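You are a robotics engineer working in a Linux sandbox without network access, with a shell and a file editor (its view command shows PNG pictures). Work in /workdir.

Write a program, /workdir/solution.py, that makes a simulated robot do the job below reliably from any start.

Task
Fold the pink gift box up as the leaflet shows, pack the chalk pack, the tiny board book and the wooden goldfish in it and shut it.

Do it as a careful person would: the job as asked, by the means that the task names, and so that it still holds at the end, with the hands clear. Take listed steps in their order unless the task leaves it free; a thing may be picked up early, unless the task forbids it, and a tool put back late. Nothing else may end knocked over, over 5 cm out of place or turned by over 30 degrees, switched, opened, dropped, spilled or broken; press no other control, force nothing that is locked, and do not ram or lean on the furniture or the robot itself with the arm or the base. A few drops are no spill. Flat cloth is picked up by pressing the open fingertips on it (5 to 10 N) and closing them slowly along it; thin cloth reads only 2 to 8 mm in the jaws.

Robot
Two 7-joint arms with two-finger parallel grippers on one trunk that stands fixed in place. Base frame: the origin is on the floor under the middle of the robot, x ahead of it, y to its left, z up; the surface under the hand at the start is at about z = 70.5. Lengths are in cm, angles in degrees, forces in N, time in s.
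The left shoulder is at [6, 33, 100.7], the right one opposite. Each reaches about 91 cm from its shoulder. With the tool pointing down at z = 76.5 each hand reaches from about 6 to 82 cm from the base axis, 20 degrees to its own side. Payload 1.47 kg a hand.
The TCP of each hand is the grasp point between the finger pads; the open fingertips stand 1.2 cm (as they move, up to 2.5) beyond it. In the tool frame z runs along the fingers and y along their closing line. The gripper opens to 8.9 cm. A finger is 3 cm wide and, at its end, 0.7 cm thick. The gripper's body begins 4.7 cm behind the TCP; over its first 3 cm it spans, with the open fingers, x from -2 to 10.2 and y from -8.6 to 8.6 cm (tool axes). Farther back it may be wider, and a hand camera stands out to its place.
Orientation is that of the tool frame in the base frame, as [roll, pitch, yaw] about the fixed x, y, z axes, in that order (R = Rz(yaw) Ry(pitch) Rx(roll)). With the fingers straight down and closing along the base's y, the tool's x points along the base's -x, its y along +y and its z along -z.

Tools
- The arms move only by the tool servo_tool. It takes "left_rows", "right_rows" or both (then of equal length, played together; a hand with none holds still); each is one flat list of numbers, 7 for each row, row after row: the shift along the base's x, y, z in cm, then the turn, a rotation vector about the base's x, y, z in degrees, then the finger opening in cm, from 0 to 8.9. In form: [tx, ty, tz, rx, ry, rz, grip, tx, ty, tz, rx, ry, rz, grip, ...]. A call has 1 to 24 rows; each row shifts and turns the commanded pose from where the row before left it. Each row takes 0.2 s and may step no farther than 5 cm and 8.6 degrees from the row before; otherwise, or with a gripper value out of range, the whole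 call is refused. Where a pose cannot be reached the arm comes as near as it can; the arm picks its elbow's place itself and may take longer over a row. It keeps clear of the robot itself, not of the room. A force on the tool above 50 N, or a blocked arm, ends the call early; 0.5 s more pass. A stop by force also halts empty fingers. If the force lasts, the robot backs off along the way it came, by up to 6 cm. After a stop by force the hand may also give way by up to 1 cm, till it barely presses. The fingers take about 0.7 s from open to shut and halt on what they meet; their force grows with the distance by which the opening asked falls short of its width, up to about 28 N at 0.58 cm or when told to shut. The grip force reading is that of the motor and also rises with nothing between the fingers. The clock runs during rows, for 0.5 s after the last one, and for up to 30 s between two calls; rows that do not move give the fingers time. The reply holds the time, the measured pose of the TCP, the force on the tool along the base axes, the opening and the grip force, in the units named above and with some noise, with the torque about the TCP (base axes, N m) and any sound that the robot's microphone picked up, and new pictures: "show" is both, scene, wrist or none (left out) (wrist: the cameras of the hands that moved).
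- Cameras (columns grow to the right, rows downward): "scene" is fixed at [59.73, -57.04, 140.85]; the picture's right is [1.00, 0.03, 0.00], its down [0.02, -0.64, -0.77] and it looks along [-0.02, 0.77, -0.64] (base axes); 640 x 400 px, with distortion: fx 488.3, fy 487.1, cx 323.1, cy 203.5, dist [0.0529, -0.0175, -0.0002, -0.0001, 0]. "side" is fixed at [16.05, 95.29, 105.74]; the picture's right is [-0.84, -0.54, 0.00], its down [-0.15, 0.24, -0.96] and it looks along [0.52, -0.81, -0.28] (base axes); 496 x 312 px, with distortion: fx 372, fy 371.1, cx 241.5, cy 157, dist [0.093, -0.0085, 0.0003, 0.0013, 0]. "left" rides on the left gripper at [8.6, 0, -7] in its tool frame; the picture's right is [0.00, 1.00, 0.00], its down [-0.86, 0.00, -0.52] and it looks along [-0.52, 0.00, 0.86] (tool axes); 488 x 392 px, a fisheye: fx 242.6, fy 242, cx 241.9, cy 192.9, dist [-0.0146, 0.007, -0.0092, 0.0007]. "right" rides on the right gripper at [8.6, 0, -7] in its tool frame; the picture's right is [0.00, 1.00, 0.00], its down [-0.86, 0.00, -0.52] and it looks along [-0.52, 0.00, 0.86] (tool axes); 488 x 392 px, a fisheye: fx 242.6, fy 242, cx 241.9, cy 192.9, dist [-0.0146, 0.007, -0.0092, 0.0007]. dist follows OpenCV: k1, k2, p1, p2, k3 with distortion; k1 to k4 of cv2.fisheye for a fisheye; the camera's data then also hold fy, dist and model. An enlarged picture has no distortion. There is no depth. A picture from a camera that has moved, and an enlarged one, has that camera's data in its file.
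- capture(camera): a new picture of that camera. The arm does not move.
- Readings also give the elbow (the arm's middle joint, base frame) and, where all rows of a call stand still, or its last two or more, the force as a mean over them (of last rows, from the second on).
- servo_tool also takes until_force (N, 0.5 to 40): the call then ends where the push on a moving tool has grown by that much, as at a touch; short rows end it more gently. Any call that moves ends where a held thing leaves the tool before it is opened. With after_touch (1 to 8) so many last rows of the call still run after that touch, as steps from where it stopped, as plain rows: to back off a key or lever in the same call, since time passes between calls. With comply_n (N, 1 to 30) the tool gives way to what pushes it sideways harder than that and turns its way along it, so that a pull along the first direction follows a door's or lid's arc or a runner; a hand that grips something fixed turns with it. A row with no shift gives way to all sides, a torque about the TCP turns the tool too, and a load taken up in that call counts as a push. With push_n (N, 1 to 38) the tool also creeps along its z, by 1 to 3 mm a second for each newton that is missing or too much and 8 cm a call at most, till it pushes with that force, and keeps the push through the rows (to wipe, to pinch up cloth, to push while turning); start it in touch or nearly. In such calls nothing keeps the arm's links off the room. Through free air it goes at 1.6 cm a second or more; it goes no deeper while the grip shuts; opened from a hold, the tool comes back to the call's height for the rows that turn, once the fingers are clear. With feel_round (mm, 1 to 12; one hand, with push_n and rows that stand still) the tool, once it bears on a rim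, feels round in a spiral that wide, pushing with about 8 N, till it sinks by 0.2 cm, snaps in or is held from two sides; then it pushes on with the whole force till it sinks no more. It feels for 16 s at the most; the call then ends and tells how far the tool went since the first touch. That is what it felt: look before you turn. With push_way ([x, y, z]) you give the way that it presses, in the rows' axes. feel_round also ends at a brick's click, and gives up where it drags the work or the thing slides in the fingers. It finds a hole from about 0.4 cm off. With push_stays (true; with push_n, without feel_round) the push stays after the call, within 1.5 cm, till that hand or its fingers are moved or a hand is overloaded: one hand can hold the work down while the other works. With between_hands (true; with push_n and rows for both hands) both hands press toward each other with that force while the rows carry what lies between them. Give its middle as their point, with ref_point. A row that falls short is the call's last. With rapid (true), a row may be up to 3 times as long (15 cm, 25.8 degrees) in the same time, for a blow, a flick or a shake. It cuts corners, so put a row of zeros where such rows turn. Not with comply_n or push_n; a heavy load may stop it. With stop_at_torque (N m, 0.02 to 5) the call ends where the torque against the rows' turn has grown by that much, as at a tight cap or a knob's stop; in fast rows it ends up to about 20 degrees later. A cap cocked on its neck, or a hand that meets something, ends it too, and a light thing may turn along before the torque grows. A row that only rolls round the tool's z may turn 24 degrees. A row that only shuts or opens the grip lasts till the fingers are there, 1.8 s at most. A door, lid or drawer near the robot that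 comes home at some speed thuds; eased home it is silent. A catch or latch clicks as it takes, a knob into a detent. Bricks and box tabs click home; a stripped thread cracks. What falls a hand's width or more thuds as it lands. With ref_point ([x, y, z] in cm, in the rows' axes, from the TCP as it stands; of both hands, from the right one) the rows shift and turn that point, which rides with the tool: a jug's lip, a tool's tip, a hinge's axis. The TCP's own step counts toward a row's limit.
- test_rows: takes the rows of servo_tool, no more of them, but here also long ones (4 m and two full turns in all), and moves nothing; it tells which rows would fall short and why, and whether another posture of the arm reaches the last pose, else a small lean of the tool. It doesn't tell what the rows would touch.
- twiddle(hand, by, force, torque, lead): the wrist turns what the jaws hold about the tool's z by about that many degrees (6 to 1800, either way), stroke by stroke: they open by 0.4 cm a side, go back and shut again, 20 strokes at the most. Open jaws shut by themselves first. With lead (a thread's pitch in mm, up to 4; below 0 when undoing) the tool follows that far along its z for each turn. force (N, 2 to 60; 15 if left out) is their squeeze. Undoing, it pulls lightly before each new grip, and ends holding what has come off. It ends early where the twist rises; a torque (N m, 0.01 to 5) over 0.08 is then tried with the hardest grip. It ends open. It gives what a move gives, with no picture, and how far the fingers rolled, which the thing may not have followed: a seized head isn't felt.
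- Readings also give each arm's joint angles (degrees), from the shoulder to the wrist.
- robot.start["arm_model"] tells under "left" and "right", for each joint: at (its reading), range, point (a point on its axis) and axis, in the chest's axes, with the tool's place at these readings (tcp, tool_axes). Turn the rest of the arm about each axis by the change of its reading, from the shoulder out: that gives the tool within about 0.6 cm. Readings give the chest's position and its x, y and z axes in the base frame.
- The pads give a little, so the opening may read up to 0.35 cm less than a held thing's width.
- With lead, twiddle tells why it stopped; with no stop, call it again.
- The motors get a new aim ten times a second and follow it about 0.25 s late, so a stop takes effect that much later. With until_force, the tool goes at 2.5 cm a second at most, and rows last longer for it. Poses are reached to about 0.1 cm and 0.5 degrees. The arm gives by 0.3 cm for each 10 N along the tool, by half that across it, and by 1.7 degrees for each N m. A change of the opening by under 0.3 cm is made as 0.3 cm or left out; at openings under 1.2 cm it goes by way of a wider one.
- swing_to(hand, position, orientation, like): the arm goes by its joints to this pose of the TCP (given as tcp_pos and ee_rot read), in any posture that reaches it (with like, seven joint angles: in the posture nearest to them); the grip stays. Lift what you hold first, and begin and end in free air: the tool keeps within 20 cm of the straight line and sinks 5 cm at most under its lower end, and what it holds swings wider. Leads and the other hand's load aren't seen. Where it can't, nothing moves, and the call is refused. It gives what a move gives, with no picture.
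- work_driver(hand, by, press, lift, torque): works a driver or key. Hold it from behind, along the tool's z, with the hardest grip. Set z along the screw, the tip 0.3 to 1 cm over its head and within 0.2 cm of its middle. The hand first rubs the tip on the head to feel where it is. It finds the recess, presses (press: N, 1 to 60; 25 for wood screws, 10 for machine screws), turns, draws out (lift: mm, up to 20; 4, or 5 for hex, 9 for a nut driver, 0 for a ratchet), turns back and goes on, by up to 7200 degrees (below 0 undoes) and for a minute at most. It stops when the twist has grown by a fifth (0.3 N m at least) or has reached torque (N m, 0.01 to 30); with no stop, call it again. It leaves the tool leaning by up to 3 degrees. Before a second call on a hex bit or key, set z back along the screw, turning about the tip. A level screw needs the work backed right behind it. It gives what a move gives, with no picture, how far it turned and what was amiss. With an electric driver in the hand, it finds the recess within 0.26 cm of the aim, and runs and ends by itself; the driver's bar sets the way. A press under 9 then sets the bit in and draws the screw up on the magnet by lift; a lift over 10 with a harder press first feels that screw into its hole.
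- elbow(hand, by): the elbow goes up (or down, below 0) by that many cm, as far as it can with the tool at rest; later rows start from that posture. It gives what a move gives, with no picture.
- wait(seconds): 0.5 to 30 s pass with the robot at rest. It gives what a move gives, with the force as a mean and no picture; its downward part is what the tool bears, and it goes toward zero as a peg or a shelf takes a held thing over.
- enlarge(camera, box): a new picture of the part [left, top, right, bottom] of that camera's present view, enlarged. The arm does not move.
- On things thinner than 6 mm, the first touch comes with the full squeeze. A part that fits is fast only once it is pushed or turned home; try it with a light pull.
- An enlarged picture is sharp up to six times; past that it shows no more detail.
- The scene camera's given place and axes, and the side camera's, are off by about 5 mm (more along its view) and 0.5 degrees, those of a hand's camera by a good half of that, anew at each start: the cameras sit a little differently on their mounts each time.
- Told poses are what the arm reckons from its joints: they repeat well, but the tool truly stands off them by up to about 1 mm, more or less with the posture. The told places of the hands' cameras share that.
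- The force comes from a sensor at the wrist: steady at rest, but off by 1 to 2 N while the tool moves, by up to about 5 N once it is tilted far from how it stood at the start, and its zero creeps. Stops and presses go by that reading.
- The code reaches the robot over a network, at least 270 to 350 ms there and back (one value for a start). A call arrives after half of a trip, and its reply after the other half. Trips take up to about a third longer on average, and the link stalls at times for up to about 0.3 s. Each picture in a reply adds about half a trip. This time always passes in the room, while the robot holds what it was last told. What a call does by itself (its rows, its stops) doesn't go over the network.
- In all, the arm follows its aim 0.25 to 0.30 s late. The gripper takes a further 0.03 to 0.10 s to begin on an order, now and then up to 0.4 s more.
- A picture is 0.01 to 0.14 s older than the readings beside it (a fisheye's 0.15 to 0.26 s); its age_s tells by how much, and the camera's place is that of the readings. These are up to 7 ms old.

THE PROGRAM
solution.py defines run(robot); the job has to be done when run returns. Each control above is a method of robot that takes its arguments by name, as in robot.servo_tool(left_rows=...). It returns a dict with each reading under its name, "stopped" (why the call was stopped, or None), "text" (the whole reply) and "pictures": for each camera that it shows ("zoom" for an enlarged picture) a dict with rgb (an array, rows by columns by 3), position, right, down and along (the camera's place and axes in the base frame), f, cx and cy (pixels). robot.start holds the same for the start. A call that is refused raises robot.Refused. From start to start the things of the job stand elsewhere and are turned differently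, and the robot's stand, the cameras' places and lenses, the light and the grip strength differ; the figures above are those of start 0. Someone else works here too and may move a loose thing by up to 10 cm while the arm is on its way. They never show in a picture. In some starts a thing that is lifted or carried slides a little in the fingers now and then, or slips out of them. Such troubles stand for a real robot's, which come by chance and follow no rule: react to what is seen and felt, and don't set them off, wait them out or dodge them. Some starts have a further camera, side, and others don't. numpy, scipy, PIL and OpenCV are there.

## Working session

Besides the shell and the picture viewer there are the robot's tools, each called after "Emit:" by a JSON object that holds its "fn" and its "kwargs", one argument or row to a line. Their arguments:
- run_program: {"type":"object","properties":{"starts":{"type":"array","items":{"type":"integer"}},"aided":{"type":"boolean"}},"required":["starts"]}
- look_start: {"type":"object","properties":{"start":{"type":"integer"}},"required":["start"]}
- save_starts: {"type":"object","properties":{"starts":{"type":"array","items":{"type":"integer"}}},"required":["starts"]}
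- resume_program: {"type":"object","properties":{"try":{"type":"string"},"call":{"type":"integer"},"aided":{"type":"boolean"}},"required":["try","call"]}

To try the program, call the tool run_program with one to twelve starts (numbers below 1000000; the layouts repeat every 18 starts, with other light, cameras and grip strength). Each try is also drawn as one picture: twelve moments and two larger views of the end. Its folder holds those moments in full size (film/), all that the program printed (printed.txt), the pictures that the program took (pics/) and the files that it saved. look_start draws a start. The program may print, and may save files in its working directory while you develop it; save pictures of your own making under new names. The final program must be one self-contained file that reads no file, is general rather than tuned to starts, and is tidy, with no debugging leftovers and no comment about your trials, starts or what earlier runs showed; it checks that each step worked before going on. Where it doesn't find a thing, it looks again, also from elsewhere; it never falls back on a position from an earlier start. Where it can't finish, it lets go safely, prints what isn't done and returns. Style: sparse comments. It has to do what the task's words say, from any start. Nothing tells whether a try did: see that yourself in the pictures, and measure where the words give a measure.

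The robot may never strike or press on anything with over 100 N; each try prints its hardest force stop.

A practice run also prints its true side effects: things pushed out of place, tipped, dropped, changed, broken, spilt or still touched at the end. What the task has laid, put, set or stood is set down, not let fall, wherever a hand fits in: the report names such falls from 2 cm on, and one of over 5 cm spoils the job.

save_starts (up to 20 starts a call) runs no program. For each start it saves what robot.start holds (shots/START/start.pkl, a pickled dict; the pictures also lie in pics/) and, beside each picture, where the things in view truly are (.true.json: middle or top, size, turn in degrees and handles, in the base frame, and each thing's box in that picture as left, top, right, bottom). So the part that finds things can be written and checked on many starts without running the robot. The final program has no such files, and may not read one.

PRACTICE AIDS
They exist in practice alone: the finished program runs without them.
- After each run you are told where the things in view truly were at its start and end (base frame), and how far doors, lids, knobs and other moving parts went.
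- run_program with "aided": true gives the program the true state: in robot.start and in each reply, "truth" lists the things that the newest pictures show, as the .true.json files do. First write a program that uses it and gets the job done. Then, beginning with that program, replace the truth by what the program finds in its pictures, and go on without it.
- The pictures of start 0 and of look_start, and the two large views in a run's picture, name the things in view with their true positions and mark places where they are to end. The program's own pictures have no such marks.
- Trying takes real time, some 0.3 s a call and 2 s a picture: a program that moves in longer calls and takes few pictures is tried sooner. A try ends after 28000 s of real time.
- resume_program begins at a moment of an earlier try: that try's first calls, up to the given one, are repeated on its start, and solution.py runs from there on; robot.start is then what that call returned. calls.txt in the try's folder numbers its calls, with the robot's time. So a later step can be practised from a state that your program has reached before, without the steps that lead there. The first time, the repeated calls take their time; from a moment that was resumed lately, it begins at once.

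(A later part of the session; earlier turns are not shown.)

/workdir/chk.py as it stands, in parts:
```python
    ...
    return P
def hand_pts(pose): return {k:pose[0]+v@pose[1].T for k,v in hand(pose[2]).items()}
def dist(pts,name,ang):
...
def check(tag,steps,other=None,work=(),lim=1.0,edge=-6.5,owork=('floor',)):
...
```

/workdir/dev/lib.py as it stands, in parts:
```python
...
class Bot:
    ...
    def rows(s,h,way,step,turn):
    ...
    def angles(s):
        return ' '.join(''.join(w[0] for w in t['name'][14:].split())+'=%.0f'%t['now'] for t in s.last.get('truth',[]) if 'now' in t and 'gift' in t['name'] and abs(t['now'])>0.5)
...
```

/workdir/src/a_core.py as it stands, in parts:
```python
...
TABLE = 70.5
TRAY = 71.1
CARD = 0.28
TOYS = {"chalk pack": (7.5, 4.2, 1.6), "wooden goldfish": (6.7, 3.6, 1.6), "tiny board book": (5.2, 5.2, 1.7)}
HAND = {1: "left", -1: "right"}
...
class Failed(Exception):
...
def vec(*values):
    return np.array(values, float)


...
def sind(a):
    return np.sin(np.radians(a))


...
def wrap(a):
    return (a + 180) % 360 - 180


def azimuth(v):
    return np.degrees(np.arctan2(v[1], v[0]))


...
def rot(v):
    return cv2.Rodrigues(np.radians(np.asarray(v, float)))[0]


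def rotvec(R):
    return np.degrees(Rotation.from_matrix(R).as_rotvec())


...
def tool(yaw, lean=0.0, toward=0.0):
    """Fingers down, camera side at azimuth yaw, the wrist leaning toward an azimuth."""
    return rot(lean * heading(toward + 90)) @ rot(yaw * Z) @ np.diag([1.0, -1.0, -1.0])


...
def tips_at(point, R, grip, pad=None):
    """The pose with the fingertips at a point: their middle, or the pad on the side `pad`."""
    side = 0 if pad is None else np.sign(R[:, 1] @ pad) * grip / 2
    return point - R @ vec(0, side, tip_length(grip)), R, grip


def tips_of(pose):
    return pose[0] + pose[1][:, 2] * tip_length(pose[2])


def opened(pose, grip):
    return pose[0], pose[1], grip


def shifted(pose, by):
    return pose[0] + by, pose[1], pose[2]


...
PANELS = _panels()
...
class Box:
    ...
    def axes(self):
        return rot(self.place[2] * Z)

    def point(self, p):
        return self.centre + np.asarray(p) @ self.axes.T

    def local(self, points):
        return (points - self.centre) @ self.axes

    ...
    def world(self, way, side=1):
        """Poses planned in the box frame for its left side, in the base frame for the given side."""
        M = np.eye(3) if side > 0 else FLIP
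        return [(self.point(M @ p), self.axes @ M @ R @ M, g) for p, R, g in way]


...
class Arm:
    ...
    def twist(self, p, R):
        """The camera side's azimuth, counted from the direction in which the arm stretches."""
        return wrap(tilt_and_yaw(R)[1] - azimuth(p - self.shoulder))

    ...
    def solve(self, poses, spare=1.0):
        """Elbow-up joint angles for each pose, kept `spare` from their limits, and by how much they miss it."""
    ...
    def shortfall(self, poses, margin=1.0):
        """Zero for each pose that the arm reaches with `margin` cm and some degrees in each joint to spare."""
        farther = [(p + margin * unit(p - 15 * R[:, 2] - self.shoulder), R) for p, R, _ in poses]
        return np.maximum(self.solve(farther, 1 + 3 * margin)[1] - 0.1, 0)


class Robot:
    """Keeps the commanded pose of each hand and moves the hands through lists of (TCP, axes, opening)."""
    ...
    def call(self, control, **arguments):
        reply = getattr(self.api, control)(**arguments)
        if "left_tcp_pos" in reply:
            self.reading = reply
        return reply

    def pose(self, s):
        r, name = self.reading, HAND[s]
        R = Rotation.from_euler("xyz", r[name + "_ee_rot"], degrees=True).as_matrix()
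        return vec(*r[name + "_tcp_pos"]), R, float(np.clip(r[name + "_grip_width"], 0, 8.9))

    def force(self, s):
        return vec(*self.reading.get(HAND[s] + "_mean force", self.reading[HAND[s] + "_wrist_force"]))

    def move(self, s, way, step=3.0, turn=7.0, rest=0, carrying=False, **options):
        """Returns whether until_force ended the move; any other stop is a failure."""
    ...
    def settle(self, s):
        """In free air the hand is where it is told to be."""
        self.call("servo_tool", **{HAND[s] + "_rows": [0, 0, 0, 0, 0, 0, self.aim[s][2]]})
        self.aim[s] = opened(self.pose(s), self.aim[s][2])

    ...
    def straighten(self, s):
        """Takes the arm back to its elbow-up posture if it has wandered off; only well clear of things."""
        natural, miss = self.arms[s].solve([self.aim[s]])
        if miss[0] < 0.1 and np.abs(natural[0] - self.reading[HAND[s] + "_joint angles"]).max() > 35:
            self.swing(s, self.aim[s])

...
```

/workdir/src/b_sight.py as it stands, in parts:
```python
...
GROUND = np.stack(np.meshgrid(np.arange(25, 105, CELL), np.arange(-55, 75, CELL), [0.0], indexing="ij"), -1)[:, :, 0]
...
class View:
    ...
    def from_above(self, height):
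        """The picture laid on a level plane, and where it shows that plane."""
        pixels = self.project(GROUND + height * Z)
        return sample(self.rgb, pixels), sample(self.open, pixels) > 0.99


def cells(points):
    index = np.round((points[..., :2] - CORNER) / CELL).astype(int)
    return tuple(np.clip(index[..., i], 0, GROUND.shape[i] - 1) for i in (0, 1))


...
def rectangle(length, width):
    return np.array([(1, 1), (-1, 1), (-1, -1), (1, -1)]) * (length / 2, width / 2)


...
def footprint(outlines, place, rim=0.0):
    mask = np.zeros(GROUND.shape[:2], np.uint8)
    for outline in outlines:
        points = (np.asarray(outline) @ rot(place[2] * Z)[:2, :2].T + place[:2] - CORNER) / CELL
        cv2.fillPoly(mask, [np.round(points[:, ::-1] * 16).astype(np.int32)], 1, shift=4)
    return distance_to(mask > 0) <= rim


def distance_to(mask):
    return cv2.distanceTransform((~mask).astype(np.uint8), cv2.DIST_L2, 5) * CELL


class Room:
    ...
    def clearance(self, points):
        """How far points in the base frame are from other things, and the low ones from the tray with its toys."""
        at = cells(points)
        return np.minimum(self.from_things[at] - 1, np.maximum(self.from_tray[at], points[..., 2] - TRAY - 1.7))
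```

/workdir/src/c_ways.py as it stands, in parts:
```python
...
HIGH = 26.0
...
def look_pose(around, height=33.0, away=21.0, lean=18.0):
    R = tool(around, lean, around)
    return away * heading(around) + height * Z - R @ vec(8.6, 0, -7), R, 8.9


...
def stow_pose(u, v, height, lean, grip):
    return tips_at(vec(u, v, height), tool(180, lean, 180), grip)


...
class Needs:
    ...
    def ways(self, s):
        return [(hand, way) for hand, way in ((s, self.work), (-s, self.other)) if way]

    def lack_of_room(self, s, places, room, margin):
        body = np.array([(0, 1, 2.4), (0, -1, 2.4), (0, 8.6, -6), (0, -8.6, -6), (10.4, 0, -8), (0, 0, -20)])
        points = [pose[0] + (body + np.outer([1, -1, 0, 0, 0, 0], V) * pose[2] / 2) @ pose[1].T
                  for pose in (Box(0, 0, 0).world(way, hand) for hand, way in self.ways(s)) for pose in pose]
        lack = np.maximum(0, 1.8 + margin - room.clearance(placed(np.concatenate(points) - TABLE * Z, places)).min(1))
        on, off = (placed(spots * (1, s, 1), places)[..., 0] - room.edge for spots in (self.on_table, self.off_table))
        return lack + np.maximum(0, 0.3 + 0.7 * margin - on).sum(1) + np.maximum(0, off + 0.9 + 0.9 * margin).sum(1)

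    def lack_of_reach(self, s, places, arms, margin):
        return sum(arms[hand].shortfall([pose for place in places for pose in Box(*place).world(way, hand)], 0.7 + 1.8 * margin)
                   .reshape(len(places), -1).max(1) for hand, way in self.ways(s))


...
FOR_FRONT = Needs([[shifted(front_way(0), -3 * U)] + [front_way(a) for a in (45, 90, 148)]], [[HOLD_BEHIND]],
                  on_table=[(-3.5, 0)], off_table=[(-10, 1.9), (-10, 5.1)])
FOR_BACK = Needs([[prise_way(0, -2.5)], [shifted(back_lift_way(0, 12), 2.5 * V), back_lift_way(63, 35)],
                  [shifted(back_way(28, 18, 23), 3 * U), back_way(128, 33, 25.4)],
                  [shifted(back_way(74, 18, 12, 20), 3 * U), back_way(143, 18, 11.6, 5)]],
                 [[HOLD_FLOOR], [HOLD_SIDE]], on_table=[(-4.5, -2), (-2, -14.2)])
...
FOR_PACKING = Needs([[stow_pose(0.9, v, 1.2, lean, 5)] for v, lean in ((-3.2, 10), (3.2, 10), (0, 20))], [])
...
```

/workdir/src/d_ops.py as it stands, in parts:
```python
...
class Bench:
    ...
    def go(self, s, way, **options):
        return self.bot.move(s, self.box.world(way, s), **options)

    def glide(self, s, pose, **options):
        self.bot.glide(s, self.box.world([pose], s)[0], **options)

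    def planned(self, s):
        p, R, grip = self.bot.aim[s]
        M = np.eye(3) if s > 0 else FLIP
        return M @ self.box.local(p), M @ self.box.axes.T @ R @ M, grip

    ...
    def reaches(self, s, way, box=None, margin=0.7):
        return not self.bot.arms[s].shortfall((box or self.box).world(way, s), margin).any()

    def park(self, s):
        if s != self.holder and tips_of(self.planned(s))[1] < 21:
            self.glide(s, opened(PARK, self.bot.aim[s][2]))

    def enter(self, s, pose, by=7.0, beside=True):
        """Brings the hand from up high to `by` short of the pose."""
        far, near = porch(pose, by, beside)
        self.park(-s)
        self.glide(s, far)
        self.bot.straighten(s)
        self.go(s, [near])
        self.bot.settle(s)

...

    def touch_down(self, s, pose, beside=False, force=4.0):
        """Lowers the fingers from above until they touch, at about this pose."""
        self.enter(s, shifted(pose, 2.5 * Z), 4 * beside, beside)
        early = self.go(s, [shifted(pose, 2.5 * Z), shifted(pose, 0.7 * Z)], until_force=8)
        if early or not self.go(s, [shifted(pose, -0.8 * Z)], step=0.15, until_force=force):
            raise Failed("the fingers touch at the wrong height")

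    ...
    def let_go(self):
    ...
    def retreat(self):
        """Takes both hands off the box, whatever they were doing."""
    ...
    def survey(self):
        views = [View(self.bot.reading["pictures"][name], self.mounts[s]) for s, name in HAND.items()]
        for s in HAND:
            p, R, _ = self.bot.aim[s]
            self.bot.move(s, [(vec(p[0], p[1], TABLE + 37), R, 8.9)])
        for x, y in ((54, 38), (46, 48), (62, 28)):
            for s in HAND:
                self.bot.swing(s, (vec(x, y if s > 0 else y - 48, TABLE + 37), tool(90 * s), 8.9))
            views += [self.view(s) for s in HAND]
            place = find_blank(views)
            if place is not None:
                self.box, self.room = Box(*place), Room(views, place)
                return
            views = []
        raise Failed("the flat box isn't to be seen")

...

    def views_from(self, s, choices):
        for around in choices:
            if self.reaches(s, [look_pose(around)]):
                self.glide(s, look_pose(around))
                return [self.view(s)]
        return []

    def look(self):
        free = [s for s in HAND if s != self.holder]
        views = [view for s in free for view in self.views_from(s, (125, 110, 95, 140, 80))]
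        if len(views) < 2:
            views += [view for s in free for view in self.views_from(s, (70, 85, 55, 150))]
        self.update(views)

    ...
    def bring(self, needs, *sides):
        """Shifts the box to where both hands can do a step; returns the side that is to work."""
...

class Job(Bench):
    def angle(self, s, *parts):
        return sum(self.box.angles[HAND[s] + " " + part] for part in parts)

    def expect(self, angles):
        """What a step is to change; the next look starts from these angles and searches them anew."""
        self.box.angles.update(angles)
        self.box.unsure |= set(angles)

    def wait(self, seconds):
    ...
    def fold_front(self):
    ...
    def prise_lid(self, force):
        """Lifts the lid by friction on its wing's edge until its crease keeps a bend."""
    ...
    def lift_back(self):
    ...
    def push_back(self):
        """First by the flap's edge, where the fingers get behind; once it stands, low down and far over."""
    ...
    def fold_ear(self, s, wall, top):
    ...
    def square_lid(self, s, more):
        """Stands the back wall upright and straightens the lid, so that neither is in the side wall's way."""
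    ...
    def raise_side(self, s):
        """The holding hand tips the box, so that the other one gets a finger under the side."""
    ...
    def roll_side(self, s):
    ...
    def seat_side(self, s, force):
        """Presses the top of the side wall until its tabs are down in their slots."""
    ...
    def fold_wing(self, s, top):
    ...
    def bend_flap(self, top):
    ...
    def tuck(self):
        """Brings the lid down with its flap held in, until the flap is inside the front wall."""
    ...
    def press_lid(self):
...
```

```bash
cd /workdir; cat >> src/b_sight.py <<'E'


def toy_mask(toy, rgb):
    r, g, b = np.moveaxis(np.log(rgb + 3), -1, 0)
    if toy == "chalk pack":
        return (b - r > 0.25) & (b - g > 0.1)
    return (r - g > 0.38) & (g - b > 0.45) if toy == "wooden goldfish" else (g - r > 0.25) & (g - b > 0.2)


def find_toy(toy, view, floor, where):
    """Middle, heading of the long side, length and width of a toy that lies on this floor, within the mask `where`."""
    length, width, height = TOYS[toy]
    rgb, seen = view.from_above(floor + height / 2)
    mask = cv2.morphologyEx((toy_mask(toy, rgb) & seen).astype(np.uint8), cv2.MORPH_CLOSE, np.ones((3, 3)))
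    whole, best = distance_to(~seen) > 0.5, (0.55, None)
    for contour in cv2.findContours(mask, cv2.RETR_EXTERNAL, cv2.CHAIN_APPROX_NONE)[0]:
        at = contour[:, 0, 1], contour[:, 0, 0]
        if len(contour) < 30 or not whole[at].all() or where[at].mean() < 0.6:
            continue
        middle, sides, yaw = cv2.minAreaRect(GROUND[at][:, :2].astype(np.float32))
        misfit = abs(np.log(max(sides) / (length + 0.3))) + abs(np.log(max(min(sides), 0.1) / (width + 0.3)))
        if misfit < best[0]:
            best = (misfit, vec(*middle, yaw + 90 * (sides[1] > sides[0]), max(sides), min(sides)))
    return best[1]
E
cat > src/e_main.py <<'E'

    def spot_toy(self, toy, view):
        clear = self.room.from_things > 0.5
        place = find_toy(toy, view, TRAY, clear)
        if place is not None:
            self.toys[toy] = place
        return place

    def seek_toy(self, toy):
        """Looks where the toy was last, then over the tray and on the way to the box."""
        tray = self.room.tray[:2]
        for spot in (self.toys.get(toy, tray)[:2], tray, self.box.point(-18 * V)[:2], tray + (10, 0), tray - (0, 12), self.box.place[:2]):
            for around in (100, 125, 210, 70):
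                pose = Box(*spot, 0).world([look_pose(around)], -1)
                if not self.bot.arms[-1].shortfall(pose).any():
                    self.bot.glide(-1, pose[0])
                    if self.spot_toy(toy, self.view(-1)) is not None:
                        return
                    break
        raise Failed("the %s isn't to be seen" % toy)

    def grasp_for(self, toy):
        """The best pose across the toy's width, and its lean; it leans toward its camera side only."""
        (length, width, height), (x, y, yaw, *_), arm = TOYS[toy], self.toys[toy], self.bot.arms[-1]
        floor = TRAY if self.room.from_tray[cells(vec(x, y))] < 0 else TABLE
        body = np.array([(10.4, 0, -8), (0, 8.6, -6), (0, -8.6, -6), (0, 0, -20)])
        options = []
        for lean in (10, 20, 30):
            depth = 1.28 - 1.6 * sind(lean) - 0.3 * (length == width)
            for side in yaw + np.arange(0, 360, 90 if length == width else 180):
                pose = tips_at(vec(x, y, floor + height - depth), tool(side, lean, side), width)
                points = pose[0] + body @ pose[1].T
                near_box = np.maximum(0, ((8, 15, 24) - np.abs(self.box.local(points))).min(1)).max()
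                fingers = pose[0] + np.outer((1, -1), pose[1][:, 1]) * (width / 2 + 1.2)
                crowded = sum(np.maximum(0, 1.6 + other[4] / 2 - np.linalg.norm(fingers[:, :2] - other[:2], axis=1)).max()
                              for name, other in self.toys.items() if name != toy)
                short = arm.shortfall([pose, shifted(pose, 6 * Z)] + self.box.world([stow_pose(0.9, 0, 1.2, lean, width)])).max()
                options.append((short + near_box + crowded + lean / 100 + abs(arm.twist(*pose[:2]) - 60) / 2000, lean, depth, pose))
        return min(options, key=lambda option: option[0])[1:]

    def take(self, toy):
        bot, width = self.bot, TOYS[toy][1]
        self.seek_toy(toy)
        for _ in range(4):
            lean, depth, pose = self.grasp_for(toy)
            wide, before = opened(pose, width + 2.4), self.toys[toy]
            if np.linalg.norm((bot.aim[-1][0] - pose[0])[:2]) > 3 or np.linalg.norm(rotvec(bot.aim[-1][1] @ pose[1].T)) > 25:
                bot.move(-1, [shifted(bot.aim[-1], max(0, TABLE + HIGH - tips_of(bot.aim[-1])[2]) * Z)])
                bot.glide(-1, shifted(wide, 22 * Z))
                bot.straighten(-1)
            bot.move(-1, [shifted(wide, 5 * Z)])
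            if self.spot_toy(toy, self.view(-1)) is None:
                bot.move(-1, [shifted(wide, HIGH * Z)])
                self.seek_toy(toy)
            elif np.linalg.norm(self.toys[toy][:2] - before[:2]) < 0.5:
                break
        else:
            raise Failed("the %s doesn't lie still" % toy)
        if bot.move(-1, [shifted(wide, 2 * Z), wide], step=0.5, until_force=5):
            raise Failed("the fingers meet something beside the %s" % toy)
        bot.grip(-1, width - 0.6, step=0.5)
        if abs(bot.pose(-1)[2] - width + 0.1) > 0.42:
            raise Failed("the %s isn't square between the fingers" % toy)
        return lean, depth

    def stow(self, toy, lean, depth):
        """Carries the toy low and round to the box's right side, then over its wall and down."""
        bot, (length, width, height), (v, clear) = self.bot, TOYS[toy], SLOTS[toy]
        grip, taken = bot.aim[-1][2], bot.aim[-1]

        def at(u, v, z):
            return self.box.world([stow_pose(u, v, z, lean, width)])[0][:2] + (grip,)

        bot.move(-1, [shifted(taken, 1.5 * Z), shifted(taken, 3.2 * Z)], step=0.6, carrying=True)
        outside = at(-1, -27, 4.4)
        bot.move(-1, [shifted(bot.aim[-1], tips_of(outside) - tips_of(bot.aim[-1]))], step=2.0, carrying=True)
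        bot.glide(-1, outside, carrying=True)
        self.look(1)
        low = CARD + height - depth + clear
        bot.move(-1, [at(-1, -19, 4.4), at(-1, -16, 8.2), at(-1, v, 8.2), at(0.7, v, 7.6)], step=1.5, carrying=True)
        for u in (0.7, -0.1):
            bot.move(-1, [at(u, v, 7.6), at(u, v, low + 0.8)], step=0.5, until_force=4, carrying=True) or \
                bot.move(-1, [at(u, v, low - 0.3 * (not clear))], step=0.15, until_force=3, carrying=True)
            if tips_of(bot.pose(-1))[2] - TABLE < 4.6:
                break
        else:
            raise Failed("the %s doesn't go down into the box" % toy)
        bot.grip(-1, width + 0.6)
        bot.move(-1, [shifted(bot.aim[-1], 2 * Z)], step=0.7)
        self.lift_out()

    def lift_out(self):
        self.go(-1, [shifted(self.planned(-1), (9.5 - tips_of(self.planned(-1))[2]) * Z)], step=1.5)
        self.go(-1, [shifted(self.planned(-1), vec(-2, v, z)) for v, z in ((0, 0), (20, 5), (24, HIGH - 8))])
        self.bot.settle(-1)

    def spread(self, v):
        """Opens the fingers between the two toys in the box, to make room for the third."""
        def at(grip, height=1.2):
            return stow_pose(0.7, -v, height, 10, grip)

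        self.enter(-1, shifted(at(0.0, 10), vec(-2, 22, 0)), 0)
        self.go(-1, [shifted(at(0.0, 9.5), -2 * U), at(0.0, 9)])
        if not self.go(-1, [at(0.0, 2.6), at(0.0)], step=0.4, until_force=3):
            self.bot.grip(-1, 4.6, step=0.33)
            self.bot.grip(-1, 4.0)
        self.lift_out()

    def look_inside(self):
        self.park(-1)
        for around in (90, 120, 60):
            pose = look_pose(around, 36, 7, 5)
            if self.reaches(1, [pose]):
                self.glide(1, pose)
                view, floor = self.view(1), footprint([rectangle(10.8, 16.2)], self.box.place, 0.5)
                found = {toy: find_toy(toy, view, TABLE + CARD, floor) for toy in TOYS}
                self.packed = {toy: place for toy, place in found.items() if place is not None}
                self.glide(1, look_pose(around))
                return

    def pack(self, toy):
        self.bring(FOR_PACKING, -1)
        self.let_go()
        if SLOTS[toy][1] and len(self.packed) == 2:
            (left, a), (right, b) = sorted(((self.box.local(vec(*p[:2], 0))[1], TOYS[t][1]) for t, p in self.packed.items()), reverse=True)
            if 1.5 < left - a / 2 - right - b / 2 < 5.6:
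                self.spread((left - a / 2 + right + b / 2) / 2)
        self.stow(toy, *self.take(toy))

    def work(self, what, done, step, check=None):
        """Repeats a step, told how often it has been tried, until a look shows that it is done."""
        for attempt in range(6):
            if done():
                return
            if attempt == 5:
                raise Failed("couldn't " + what)
            try:
                step(attempt)
            except Failed as why:
                print("%s: %s" % (what, why))
                self.retreat()
            self.look()
            if check:
                check()

    def fold_side(self, s):
        a, side = self.box.angles, HAND[s]
        self.work("square the lid", lambda: a["back"] > 80.5 and a["back"] + a["lid"] < 94,
                  lambda n: self.square_lid(s, 4 * n))
        self.work("raise the %s wall" % side, lambda: self.angle(s, "outer") > 35 and self.angle(s, "top", "inner") > 38,
                  lambda n: self.raise_side(s))
        self.work("roll the %s wall over" % side, lambda: self.angle(s, "outer") > 82 and self.angle(s, "top", "inner") > 160,
                  lambda n: self.roll_side(s))
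        self.work("seat the %s wall" % side, lambda: s in self.seated, lambda n: self.seat_side(s, 19 + 4 * n))

    def do(self):
        self.survey()
        self.bring(FOR_FRONT, -1, 1)
        self.calibrate()
        a = self.box.angles
        self.work("fold the front wall", lambda: a["front"] > 72, lambda n: self.fold_front())
        self.work("lift the lid", lambda: a["lid"] > 8 or a["back"] > 18, lambda n: self.prise_lid(8.5 + 1.5 * n))
        self.work("lift the back wall", lambda: a["back"] > 18, lambda n: self.lift_back())
        self.work("fold the back wall", lambda: a["back"] > 79, lambda n: self.push_back())
        for s in (-1, 1):
            for wall in ("back", "front"):
                self.work("fold the %s %s ear" % (HAND[s], wall), lambda: self.angle(s, wall + " ear") > 76,
                          lambda n: self.fold_ear(s, wall, 158 + 3 * n))
        for s in (1, -1):
            self.fold_side(s)
        for toy in TOYS:
            self.work("pack the " + toy, lambda: toy in self.packed, lambda n: self.pack(toy), self.look_inside)
        for s in (-1, 1):
            self.work("fold the %s wing" % HAND[s], lambda: self.angle(s, "wing") > 86, lambda n: self.fold_wing(s, 160 + 4 * n))
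        self.work("bend the flap", lambda: a["flap"] > 36, lambda n: self.bend_flap(92 + 8 * n))
        self.work("tuck the flap in", lambda: a["lid"] > 72, lambda n: self.tuck())
        self.work("shut the lid", lambda: a["lid"] > 87, lambda n: self.press_lid())
        self.let_go()


def run(robot):
    job = Job(robot)
    try:
        job.do()
    except Failed as why:
        print("Not done:", why)
        job.retreat()
E
python3 - <<'E'
p='/workdir/src/d_ops.py'; s=open(p).read()
s=s.replace('''class Job(Bench):
''','''SLOTS = {"chalk pack": (2.9, 0.0), "wooden goldfish": (-3.2, 0.0), "tiny board book": (-0.3, 0.9)}


class Job(Bench):
    def __init__(self, robot):
        super().__init__(robot)
        self.seated, self.toys, self.packed = set(), {}, {}

''')
s=s.replace('''    def look(self):
        free = [s for s in HAND if s != self.holder]
''','''    def look(self, *hands):
        free = hands or [s for s in HAND if s != self.holder]
''')
open(p,'w').write(s)
E
cat > src/z_dev.py <<'E'


import builtins, pickle, sys, time, traceback
_LOG = open("log.txt", "w")
np.set_printoptions(precision=2, suppress=True, linewidth=200)
def note(*a): builtins.print(*a, file=_LOG, flush=True)
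print = note
NAMES = {"front wall": "front", "back wall": "back", "tuck flap": "flap"}
def _name(t):
    n = t["name"][14:]
    return NAMES.get(n, n).replace(" outer wall", " outer").replace(" inner wall", " inner").replace(" wall top", " top").replace("lid wing", "wing")
def true_angles(T): return {_name(t): t["now"] for t in T.values() if "now" in t and "gift" in t["name"]}
def short(A): return " ".join("%s=%.0f" % ("".join(w[0] for w in k.split()) if " " in k else k, v) for k, v in sorted(A.items()) if abs(v) > 2.5)
def true_place(T):
    b = T.get("pink gift box")
    if b is None: return None
    yaw = wrap(b["yaw"] + 90); c = np.array(b["centre"][:2]); num = 0; den = 25.
    for n, p in (("front wall", (-5.4, 0)), ("back wall", (5.4, 0)), ("left outer wall", (0, 8.83)), ("right outer wall", (0, -8.83))):
        t = T.get("pink gift box " + n)
        if t: w = np.dot(p, p); num += w * wrap(azimuth(np.array(t["pivot"][:2]) - c) - azimuth(p) - yaw); den += w
    return vec(*c, yaw + num / den)
CALLS, TRUTH, WATCH, LOOKS, MODE = [0], {}, set(), [0], {"truth": True}
_call = Robot.call
def _caller():
    f = sys._getframe(2); names = []
    while f:
        if f.f_code.co_name in Job.__dict__ and not f.f_code.co_name.startswith("_") and f.f_code.co_name not in ("do", "work", "fold_side"): names.append("%s:%d" % (f.f_code.co_name, f.f_lineno))
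        f = f.f_back
    return names[-1] if names else "-"
def _logged(self, control, **a):
    r = _call(self, control, **a); CALLS[0] += 1
    if control in ("capture", "enlarge"):
        TRUTH.update({t["name"]: t for t in r.get("truth", [])})
        for p in r["pictures"].values(): p["n"] = CALLS[0]
        return r
    ex = [l for l in r["text"].split("\n") if l.strip() and not l.startswith(("left_", "right_", "t:", "chest", "left joints", "right joints", "stopped", "picture", "Picture", "stops so far"))]
    who = _caller()
    if ex: note("   !", CALLS[0], who, [e[:130] for e in ex])
    if r.get("stopped") and ("until_force" not in a or "limit" in r["stopped"]) and "left the tool" not in r["stopped"]: note("   stopped", CALLS[0], who, r["stopped"][:110])
    if who.split(":")[0] in WATCH and control == "servo_tool" and JOB:
        s = 1 if "left_rows" in a else -1; M = JOB[0].box.axes.T; n = CALLS[0]
        c = _call(self, "capture", camera="scene"); CALLS[0] += 1; T = {t["name"]: t for t in c.get("truth", [])}; tp = true_place(T)
        note("   ", n, who, HAND[s][0], "tips", JOB[0].box.local(tips_of(self.pose(s))), "F", (M @ self.force(s)).round(1), "w %.2f" % self.pose(s)[2], "|", short({k: v for k, v in true_angles(T).items() if abs(v - BASE.get(k, 0)) > 1.5}), "| d", None if tp is None else (tp - JOB[0].box.place).round(1))
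    return r
Robot.call = _logged
JOB, BASE = [], {}
_view = Bench.view
def _update_true(self, views):
    LOOKS[0] += 1
    T = dict(TRUTH); TRUTH.clear(); tp, A = true_place(T), true_angles(T)
    prior = (self.box.place.copy(), dict(self.box.angles), set(self.box.unsure))
    pickle.dump(dict(pictures=[{k: v for k, v in w.picture.items() if k != "rgb"} for w in views], truth=T, prior=prior, holder=self.holder, who=_caller()), open("look%03d.pkl" % LOOKS[0], "wb"))
    if MODE["truth"]:
        if tp is not None: self.box.place = tp
        self.box.angles.update(A); self.box.unsure.clear(); err = ""
    else:
        _update(self, views)
        err = "" if tp is None else "| err %s %s" % ((self.box.place - tp).round(2), short({k: self.box.angles[k] - v for k, v in A.items()}))
    shown = A if A else self.box.angles
    note(" look", LOOKS[0], "n", CALLS[0], self.box.place.round(1), "d", (self.box.place - prior[0]).round(1), short({k: v + 1e-9 for k, v in shown.items() if abs(v - BASE.get(k, 0)) > 2.5 or k in prior[2]}), err)
    BASE.update(shown)
    pickle.dump({k: v for k, v in self.__dict__.items() if k not in ("bot", "room")} | {"aim": self.bot.aim, "held": [k for k, v in globals().items() if v is self.held_at and k.isupper()]}, open("state%04d.pkl" % CALLS[0], "wb"))
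_update = getattr(Bench, "update", None); Bench.update = _update_true
if not hasattr(Bench, "calibrate"):
    def _calibrate(self):
        self.update([v for s in HAND for c in ((125, 110, 95), (60, 75), (160, 150, 20)) for v in self.views_from(s, c) + (self.park(s) or [])])
    Bench.calibrate = _calibrate
_work = Job.work
def _logged_work(self, what, done, step, check=None):
    def logged(n):
        note("#", what, n, "n", CALLS[0], "t", self.bot.reading["t"]); step(n)
    if what in STOP: raise SystemExit
    _work(self, what, done, logged, check)
Job.work = _logged_work; STOP = set()
_plan = Bench.plan
def _logged_plan(self, needs, sides):
    t = time.time(); s, goal = _plan(self, needs, sides)
    if goal is not None or time.time() - t > 1:
        g = self.box.place if goal is None else goal
        note("  plan", [k for k, v in globals().items() if v is needs][0], s, goal, "lack", needs.lack_of_room(s, g[None], self.room, 0).round(1), needs.lack_of_reach(s, g[None], self.bot.arms, 0).round(1), "%.1fs" % (time.time() - t))
    return s, goal
Bench.plan = _logged_plan
_survey = Bench.survey
def _logged_survey(self):
    _survey(self); JOB.append(self); T = dict(TRUTH)
    note("survey", self.box.place, "edge", self.room.edge, "tray", self.room.tray, [(*t["centre"][:2], t["yaw"] % 180) for t in T.values() if "tray" in t["name"]])
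    pickle.dump((self.room, {k: self.bot.api.start[k] for k in ("arm_model", "chest position")}), open("room.pkl", "wb"))
Bench.survey = _logged_survey
_run = run
def run(robot):
    try: _run(robot)
    except SystemExit: note("exit")
    except Exception: note(traceback.format_exc())
    note("END n", CALLS[0])
E
cat > dry.py <<'E'
# dry run without physics: python3 dry.py [layouts]
import sys,pickle,json,os,glob
os.makedirs('/tmp/dry',exist_ok=True)
code=''.join(open(f).read() for f in sorted(glob.glob('/workdir/src/*.py')))
chk=open('/workdir/chk.py').read().split('\n',2)[2]
def one(n):
    G={}; os.chdir('/tmp/dry'); exec(compile(code,'sol','exec'),G); exec(chk,G); np=G['np']; globals().update({k:G[k] for k in 'vec rot Rotation HAND tips_of TABLE Box TOYS PANELS'.split()})
    st=pickle.load(open(f'/workdir/shots/{n}/start.pkl','rb')); T={}
    for c in ('scene','left','right'):
        for t in json.load(open(f'/workdir/shots/{n}/pics/000_{c}.true.json'))['things']: T[t['name']]=t
    JOB=G['JOB']; worst={}
    class Fake:
        Refused=KeyError; start=st
        def __init__(s):
            s.p={h:(vec(*st[h+'_tcp_pos']),Rotation.from_euler('xyz',st[h+'_ee_rot'],degrees=True).as_matrix(),8.9) for h in HAND.values()}; s.t=0; s.arms={h:G['Arm'](st,h) for h in HAND.values()}
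        def reply(s,stopped=None,text=''):
            r={'t':round(s.t),'stopped':stopped,'text':text}
            for h,(p,R,g) in s.p.items():
                f=sys._getframe(); names=[]
                while f: names.append(f.f_code.co_name); f=f.f_back
                if g==0 and ('pinch' in names or JOB and JOB[0].holder and HAND[JOB[0].holder]==h and JOB[0].held_at[2]==0 and JOB[0].held_at is G['CLAMP'] or JOB and JOB[0].held_at is not None and JOB[0].held_at[2]==.28): g=.28
                if 'take' in names and 'grip' in names: g+=.5
                r.update({h+'_tcp_pos':p,h+'_ee_rot':Rotation.from_matrix(R).as_euler('xyz',degrees=True),h+'_grip_width':g,h+'_wrist_force':[0,0,3],h+'_joint angles':s.arms[h].solve([(p,R)])[0][0] if 'straighten' in names or 'enter' in names or 'take' in names else np.zeros(7)})
            return r
        def servo_tool(s,left_rows=None,right_rows=None,until_force=None,**k):
            h='left' if left_rows else 'right'; rows=np.reshape(left_rows or right_rows,(-1,7)); assert len(rows)<=24
            assert np.linalg.norm(rows[:,:3],axis=1).max()<=5 and np.linalg.norm(rows[:,3:6],axis=1).max()<=8.6 and 0<=rows[:,6].min() and rows[:,6].max()<=8.9,rows
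            f=sys._getframe(); names=[]
            while f: names.append(f.f_code.co_name); f=f.f_back
            P=[]; stop=None
            if until_force and 'touch_down' in names and np.linalg.norm(rows[0,:3])<.16 and len(rows)>8: rows=rows[:int(len(rows)*.48)]; stop='touch'
            for r in rows:
                p,R,g=s.p[h]; s.p[h]=(p+r[:3],rot(r[3:6])@R,r[6]); P.append(s.p[h])
            s.t+=.2*len(rows)+.9
            m=s.arms[h].solve(P)[1]; who=G['_caller']()
            if m.max()>.3: worst[who+' REACH '+h]=min(worst.get(who+' REACH '+h,9),-m.max())
            if JOB and CHECK and {'enter','leave','park','views_from','seek_toy','take','look_inside','lift_out','stow'}&set(names[:6]):
                j=JOB[0]; B=j.box; loc=lambda q:(B.local(q[0]),B.axes.T@q[1],q[2]); o=np.concatenate(list(G['hand_pts'](loc(s.p['left' if h=='right' else 'right'])).values()))[::3]; tree=G['cKDTree'](o)
                ang=dict(B.angles); ang.update(G['BASE'] if 'enter' in names else {})
                for q in P[::-2]:
                    pts=np.concatenate(list(G['hand_pts'](loc(q)).values()))[::3]; near=pts[(abs(pts[:,0]-8)<22)&(abs(pts[:,1])<24)&(pts[:,2]<25)]
                    D={'hands':tree.query(pts)[0].min()-2,'room':j.room.clearance(B.point(pts)).min()}
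                    if len(near) and q is not P[0]: D.update({k:G['dist'](near,k,ang) for k in PANELS})
                    for k,d in D.items():
                        key=who+' '+[x for x in names if x in('enter','leave','park','views_from','seek_toy','take','look_inside','lift_out','stow')][0]+' '+h[0]+' '+k
                        if d<.7: worst[key]=min(worst.get(key,9),d)
            return s.reply(stop)
        def swing_to(s,hand,position,orientation,like): s.p[hand]=(vec(*position),Rotation.from_euler('xyz',orientation,degrees=True).as_matrix(),s.p[hand][2]); return s.reply()
        def wait(s,seconds): s.t+=seconds; return s.reply()
        def capture(s,camera): return {'pictures':{camera:dict(st['pictures'][camera])}}
    J=G['Job']; stowed=set()
    def spot(self,toy,view): self.toys[toy]=vec(*T[toy]['centre'][:2],T[toy]['yaw'],*TOYS[toy][:2]); return self.toys[toy]
    J.spot_toy=spot; so=J.stow
    def stow(self,toy,*a): so(self,toy,*a); stowed.add(toy)
    J.stow=stow
    G['find_toy']=lambda toy,*a: vec(*JOB[0].box.point(vec(.7,G['SLOTS'][toy][0],0))[:2],0,*TOYS[toy][:2]) if toy in stowed else None
    ss=J.seat_side
    def seat(self,s,f): ss(self,s,f); self.seated.add(s)
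    J.seat_side=seat
    def cal(self): self.update([])
    if G['_update']: J.calibrate=cal; J.inspect=lambda *a:None
    G['run'](Fake()); G['_LOG'].close()
    L=open('/tmp/dry/log.txt').read().split('\n')
    print('==',n); print('\n'.join(l for l in L if VERB or not l.startswith((' look','#'))).strip())
    print('; '.join('%s %.1f'%kv for kv in worst.items()))
CHECK='-c' in sys.argv; VERB='-v' in sys.argv
for n in [int(a) for a in sys.argv[1:] if a[0]!='-']: one(n)
E
time python3 dry.py 2 -c
```

```text
== 2
survey [50. 26.  5.] edge 35.75 tray [ 49.   -18.75  87.     0.51] []
Traceback (most recent call last):
  File "sol", line 1429, in run
  File "sol", line 1335, in run
  File "sol", line 1308, in do
  File "sol", line 1425, in _logged_survey
_pickle.PicklingError: Can't pickle <class 'Room'>: attribute lookup Room on builtins failed

END n 10

real	0m2.112s
user	0m1.654s
sys	0m0.219s
```

```bash
cd /workdir; python3 - <<'E'
p='/workdir/src/z_dev.py'; s=open(p).read()
s=s.replace("pickle.dump((self.room, {","pickle.dump((self.room.__dict__, {")
s=s.replace('''if k not in ("bot", "room")} | {''','''if k not in ("bot", "room")} | {"box": self.box.__dict__, ''')
open(p,'w').write(s)
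E
wc -l src/*; time python3 dry.py 2 -c
```

```text
  326 src/a_core.py
  168 src/b_sight.py
  217 src/c_ways.py
  440 src/d_ops.py
  187 src/e_main.py
   94 src/z_dev.py
 1432 total
== 2
survey [50. 26.  5.] edge 35.75 tray [ 49.   -18.75  87.     0.51] []
  plan FOR_FRONT -1 [41.25 22.   18.  ] lack [0.] [0.9] 1.8s
  plan FOR_BACK 1 None lack [0.] [10.1] 1.1s
  plan FOR_BACK 1 None lack [0.] [10.1] 1.1s
  plan FOR_BACK 1 None lack [0.] [10.1] 1.1s
  plan FOR_BACK 1 None lack [0.] [10.1] 1.2s
  plan FOR_EARS -1 [43.25 22.    6.  ] lack [0.] [0.] 0.5s
  plan FOR_SIDE -1 [ 43.25  20.   -12.  ] lack [0.] [0.] 0.8s
  plan FOR_SHUTTING -1 [43.25 20.    0.  ] lack [0.] [0.] 0.5s
END n 767
fold_front:961 REACH right -5.3; fold_front:962 REACH right -1.1; prise_lid:970 REACH right -10.1; push_back:1005 REACH right -11.7; fold_ear:1025 REACH right -13.1; fold_ear:1028 enter r room -1.0; roll_side:1078 leave l front 0.5; roll_side:1078 leave r front 0.5; pack:1279 take r room -1.4; pack:1279 stow r room -0.4; pack:1279 stow r floor 0.0; pack:1279 stow r left outer 0.7; pack:1279 stow r left top 0.3; pack:1279 stow r left inner 0.2; pack:1279 lift_out r hands 0.7; pack:1279 stow r right outer 0.4; pack:1279 stow r right top 0.1; pack:1279 stow r right inner 0.1; fold_wing:1102 REACH left -0.8
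real	0m31.279s
user	0m30.546s
sys	0m0.379s
```

```bash
cd /workdir; cat > r4.py <<'E'
import pickle,sys
exec(''.join(open('src/'+f).read() for f in ('a_core.py','b_sight.py','c_ways.py')))
np.set_printoptions(precision=0,suppress=True,linewidth=200)
st=pickle.load(open('shots/2/start.pkl','rb')); A={s:Arm(st,n) for s,n in HAND.items()}
def show(needs,s,place):
    for h,way in needs.ways(s):
        W=Box(*place).world(way,h); q,m=A[h].solve(W,3)
        for w,a,b in zip(way,q,m):
            if b>.1: print(HAND[h],tips_of(w),a,'%.1f'%b)
if __name__=='__main__':
  for pl in ((42,22,18),(42,22,0)):
    print(pl); show(FOR_FRONT,-1,pl); print(); show(FOR_BACK,1,pl)
E
python3 r4.py
```

```text
(42, 22, 18)
right [-14.   4.   6.] [113.  29. -45. 132. -28.  11. 172.] 1.2

right [-1.  6. 26.] [  27.   15.   16.  105.   43.   51. -172.] 5.0
right [-1.  6.  6.] [  -3.   49.   51.  113.    8.   19. -172.] 0.4
right [ 0. 18. 26.] [  11.   11.   18.  109.   42.   60. -172.] 10.4
right [ 0. 18.  6.] [ -25.   53.   59.  118.   -6.   27. -172.] 1.0
(42, 22, 0)
right [-14.   4.  26.] [ 92.  11. -15. 106. -31.  60. 172.] 5.7
right [-14.   4.   6.] [121.  42. -48. 116.  -0.  29. 172.] 0.7

right [ 0. 18. 26.] [  41.   -7.   -6.  131.   51.   42. -172.] 4.3
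right [ 0. 18.  6.] [  16.   20.   23.  132.   78.   23. -172.] 22.8
```

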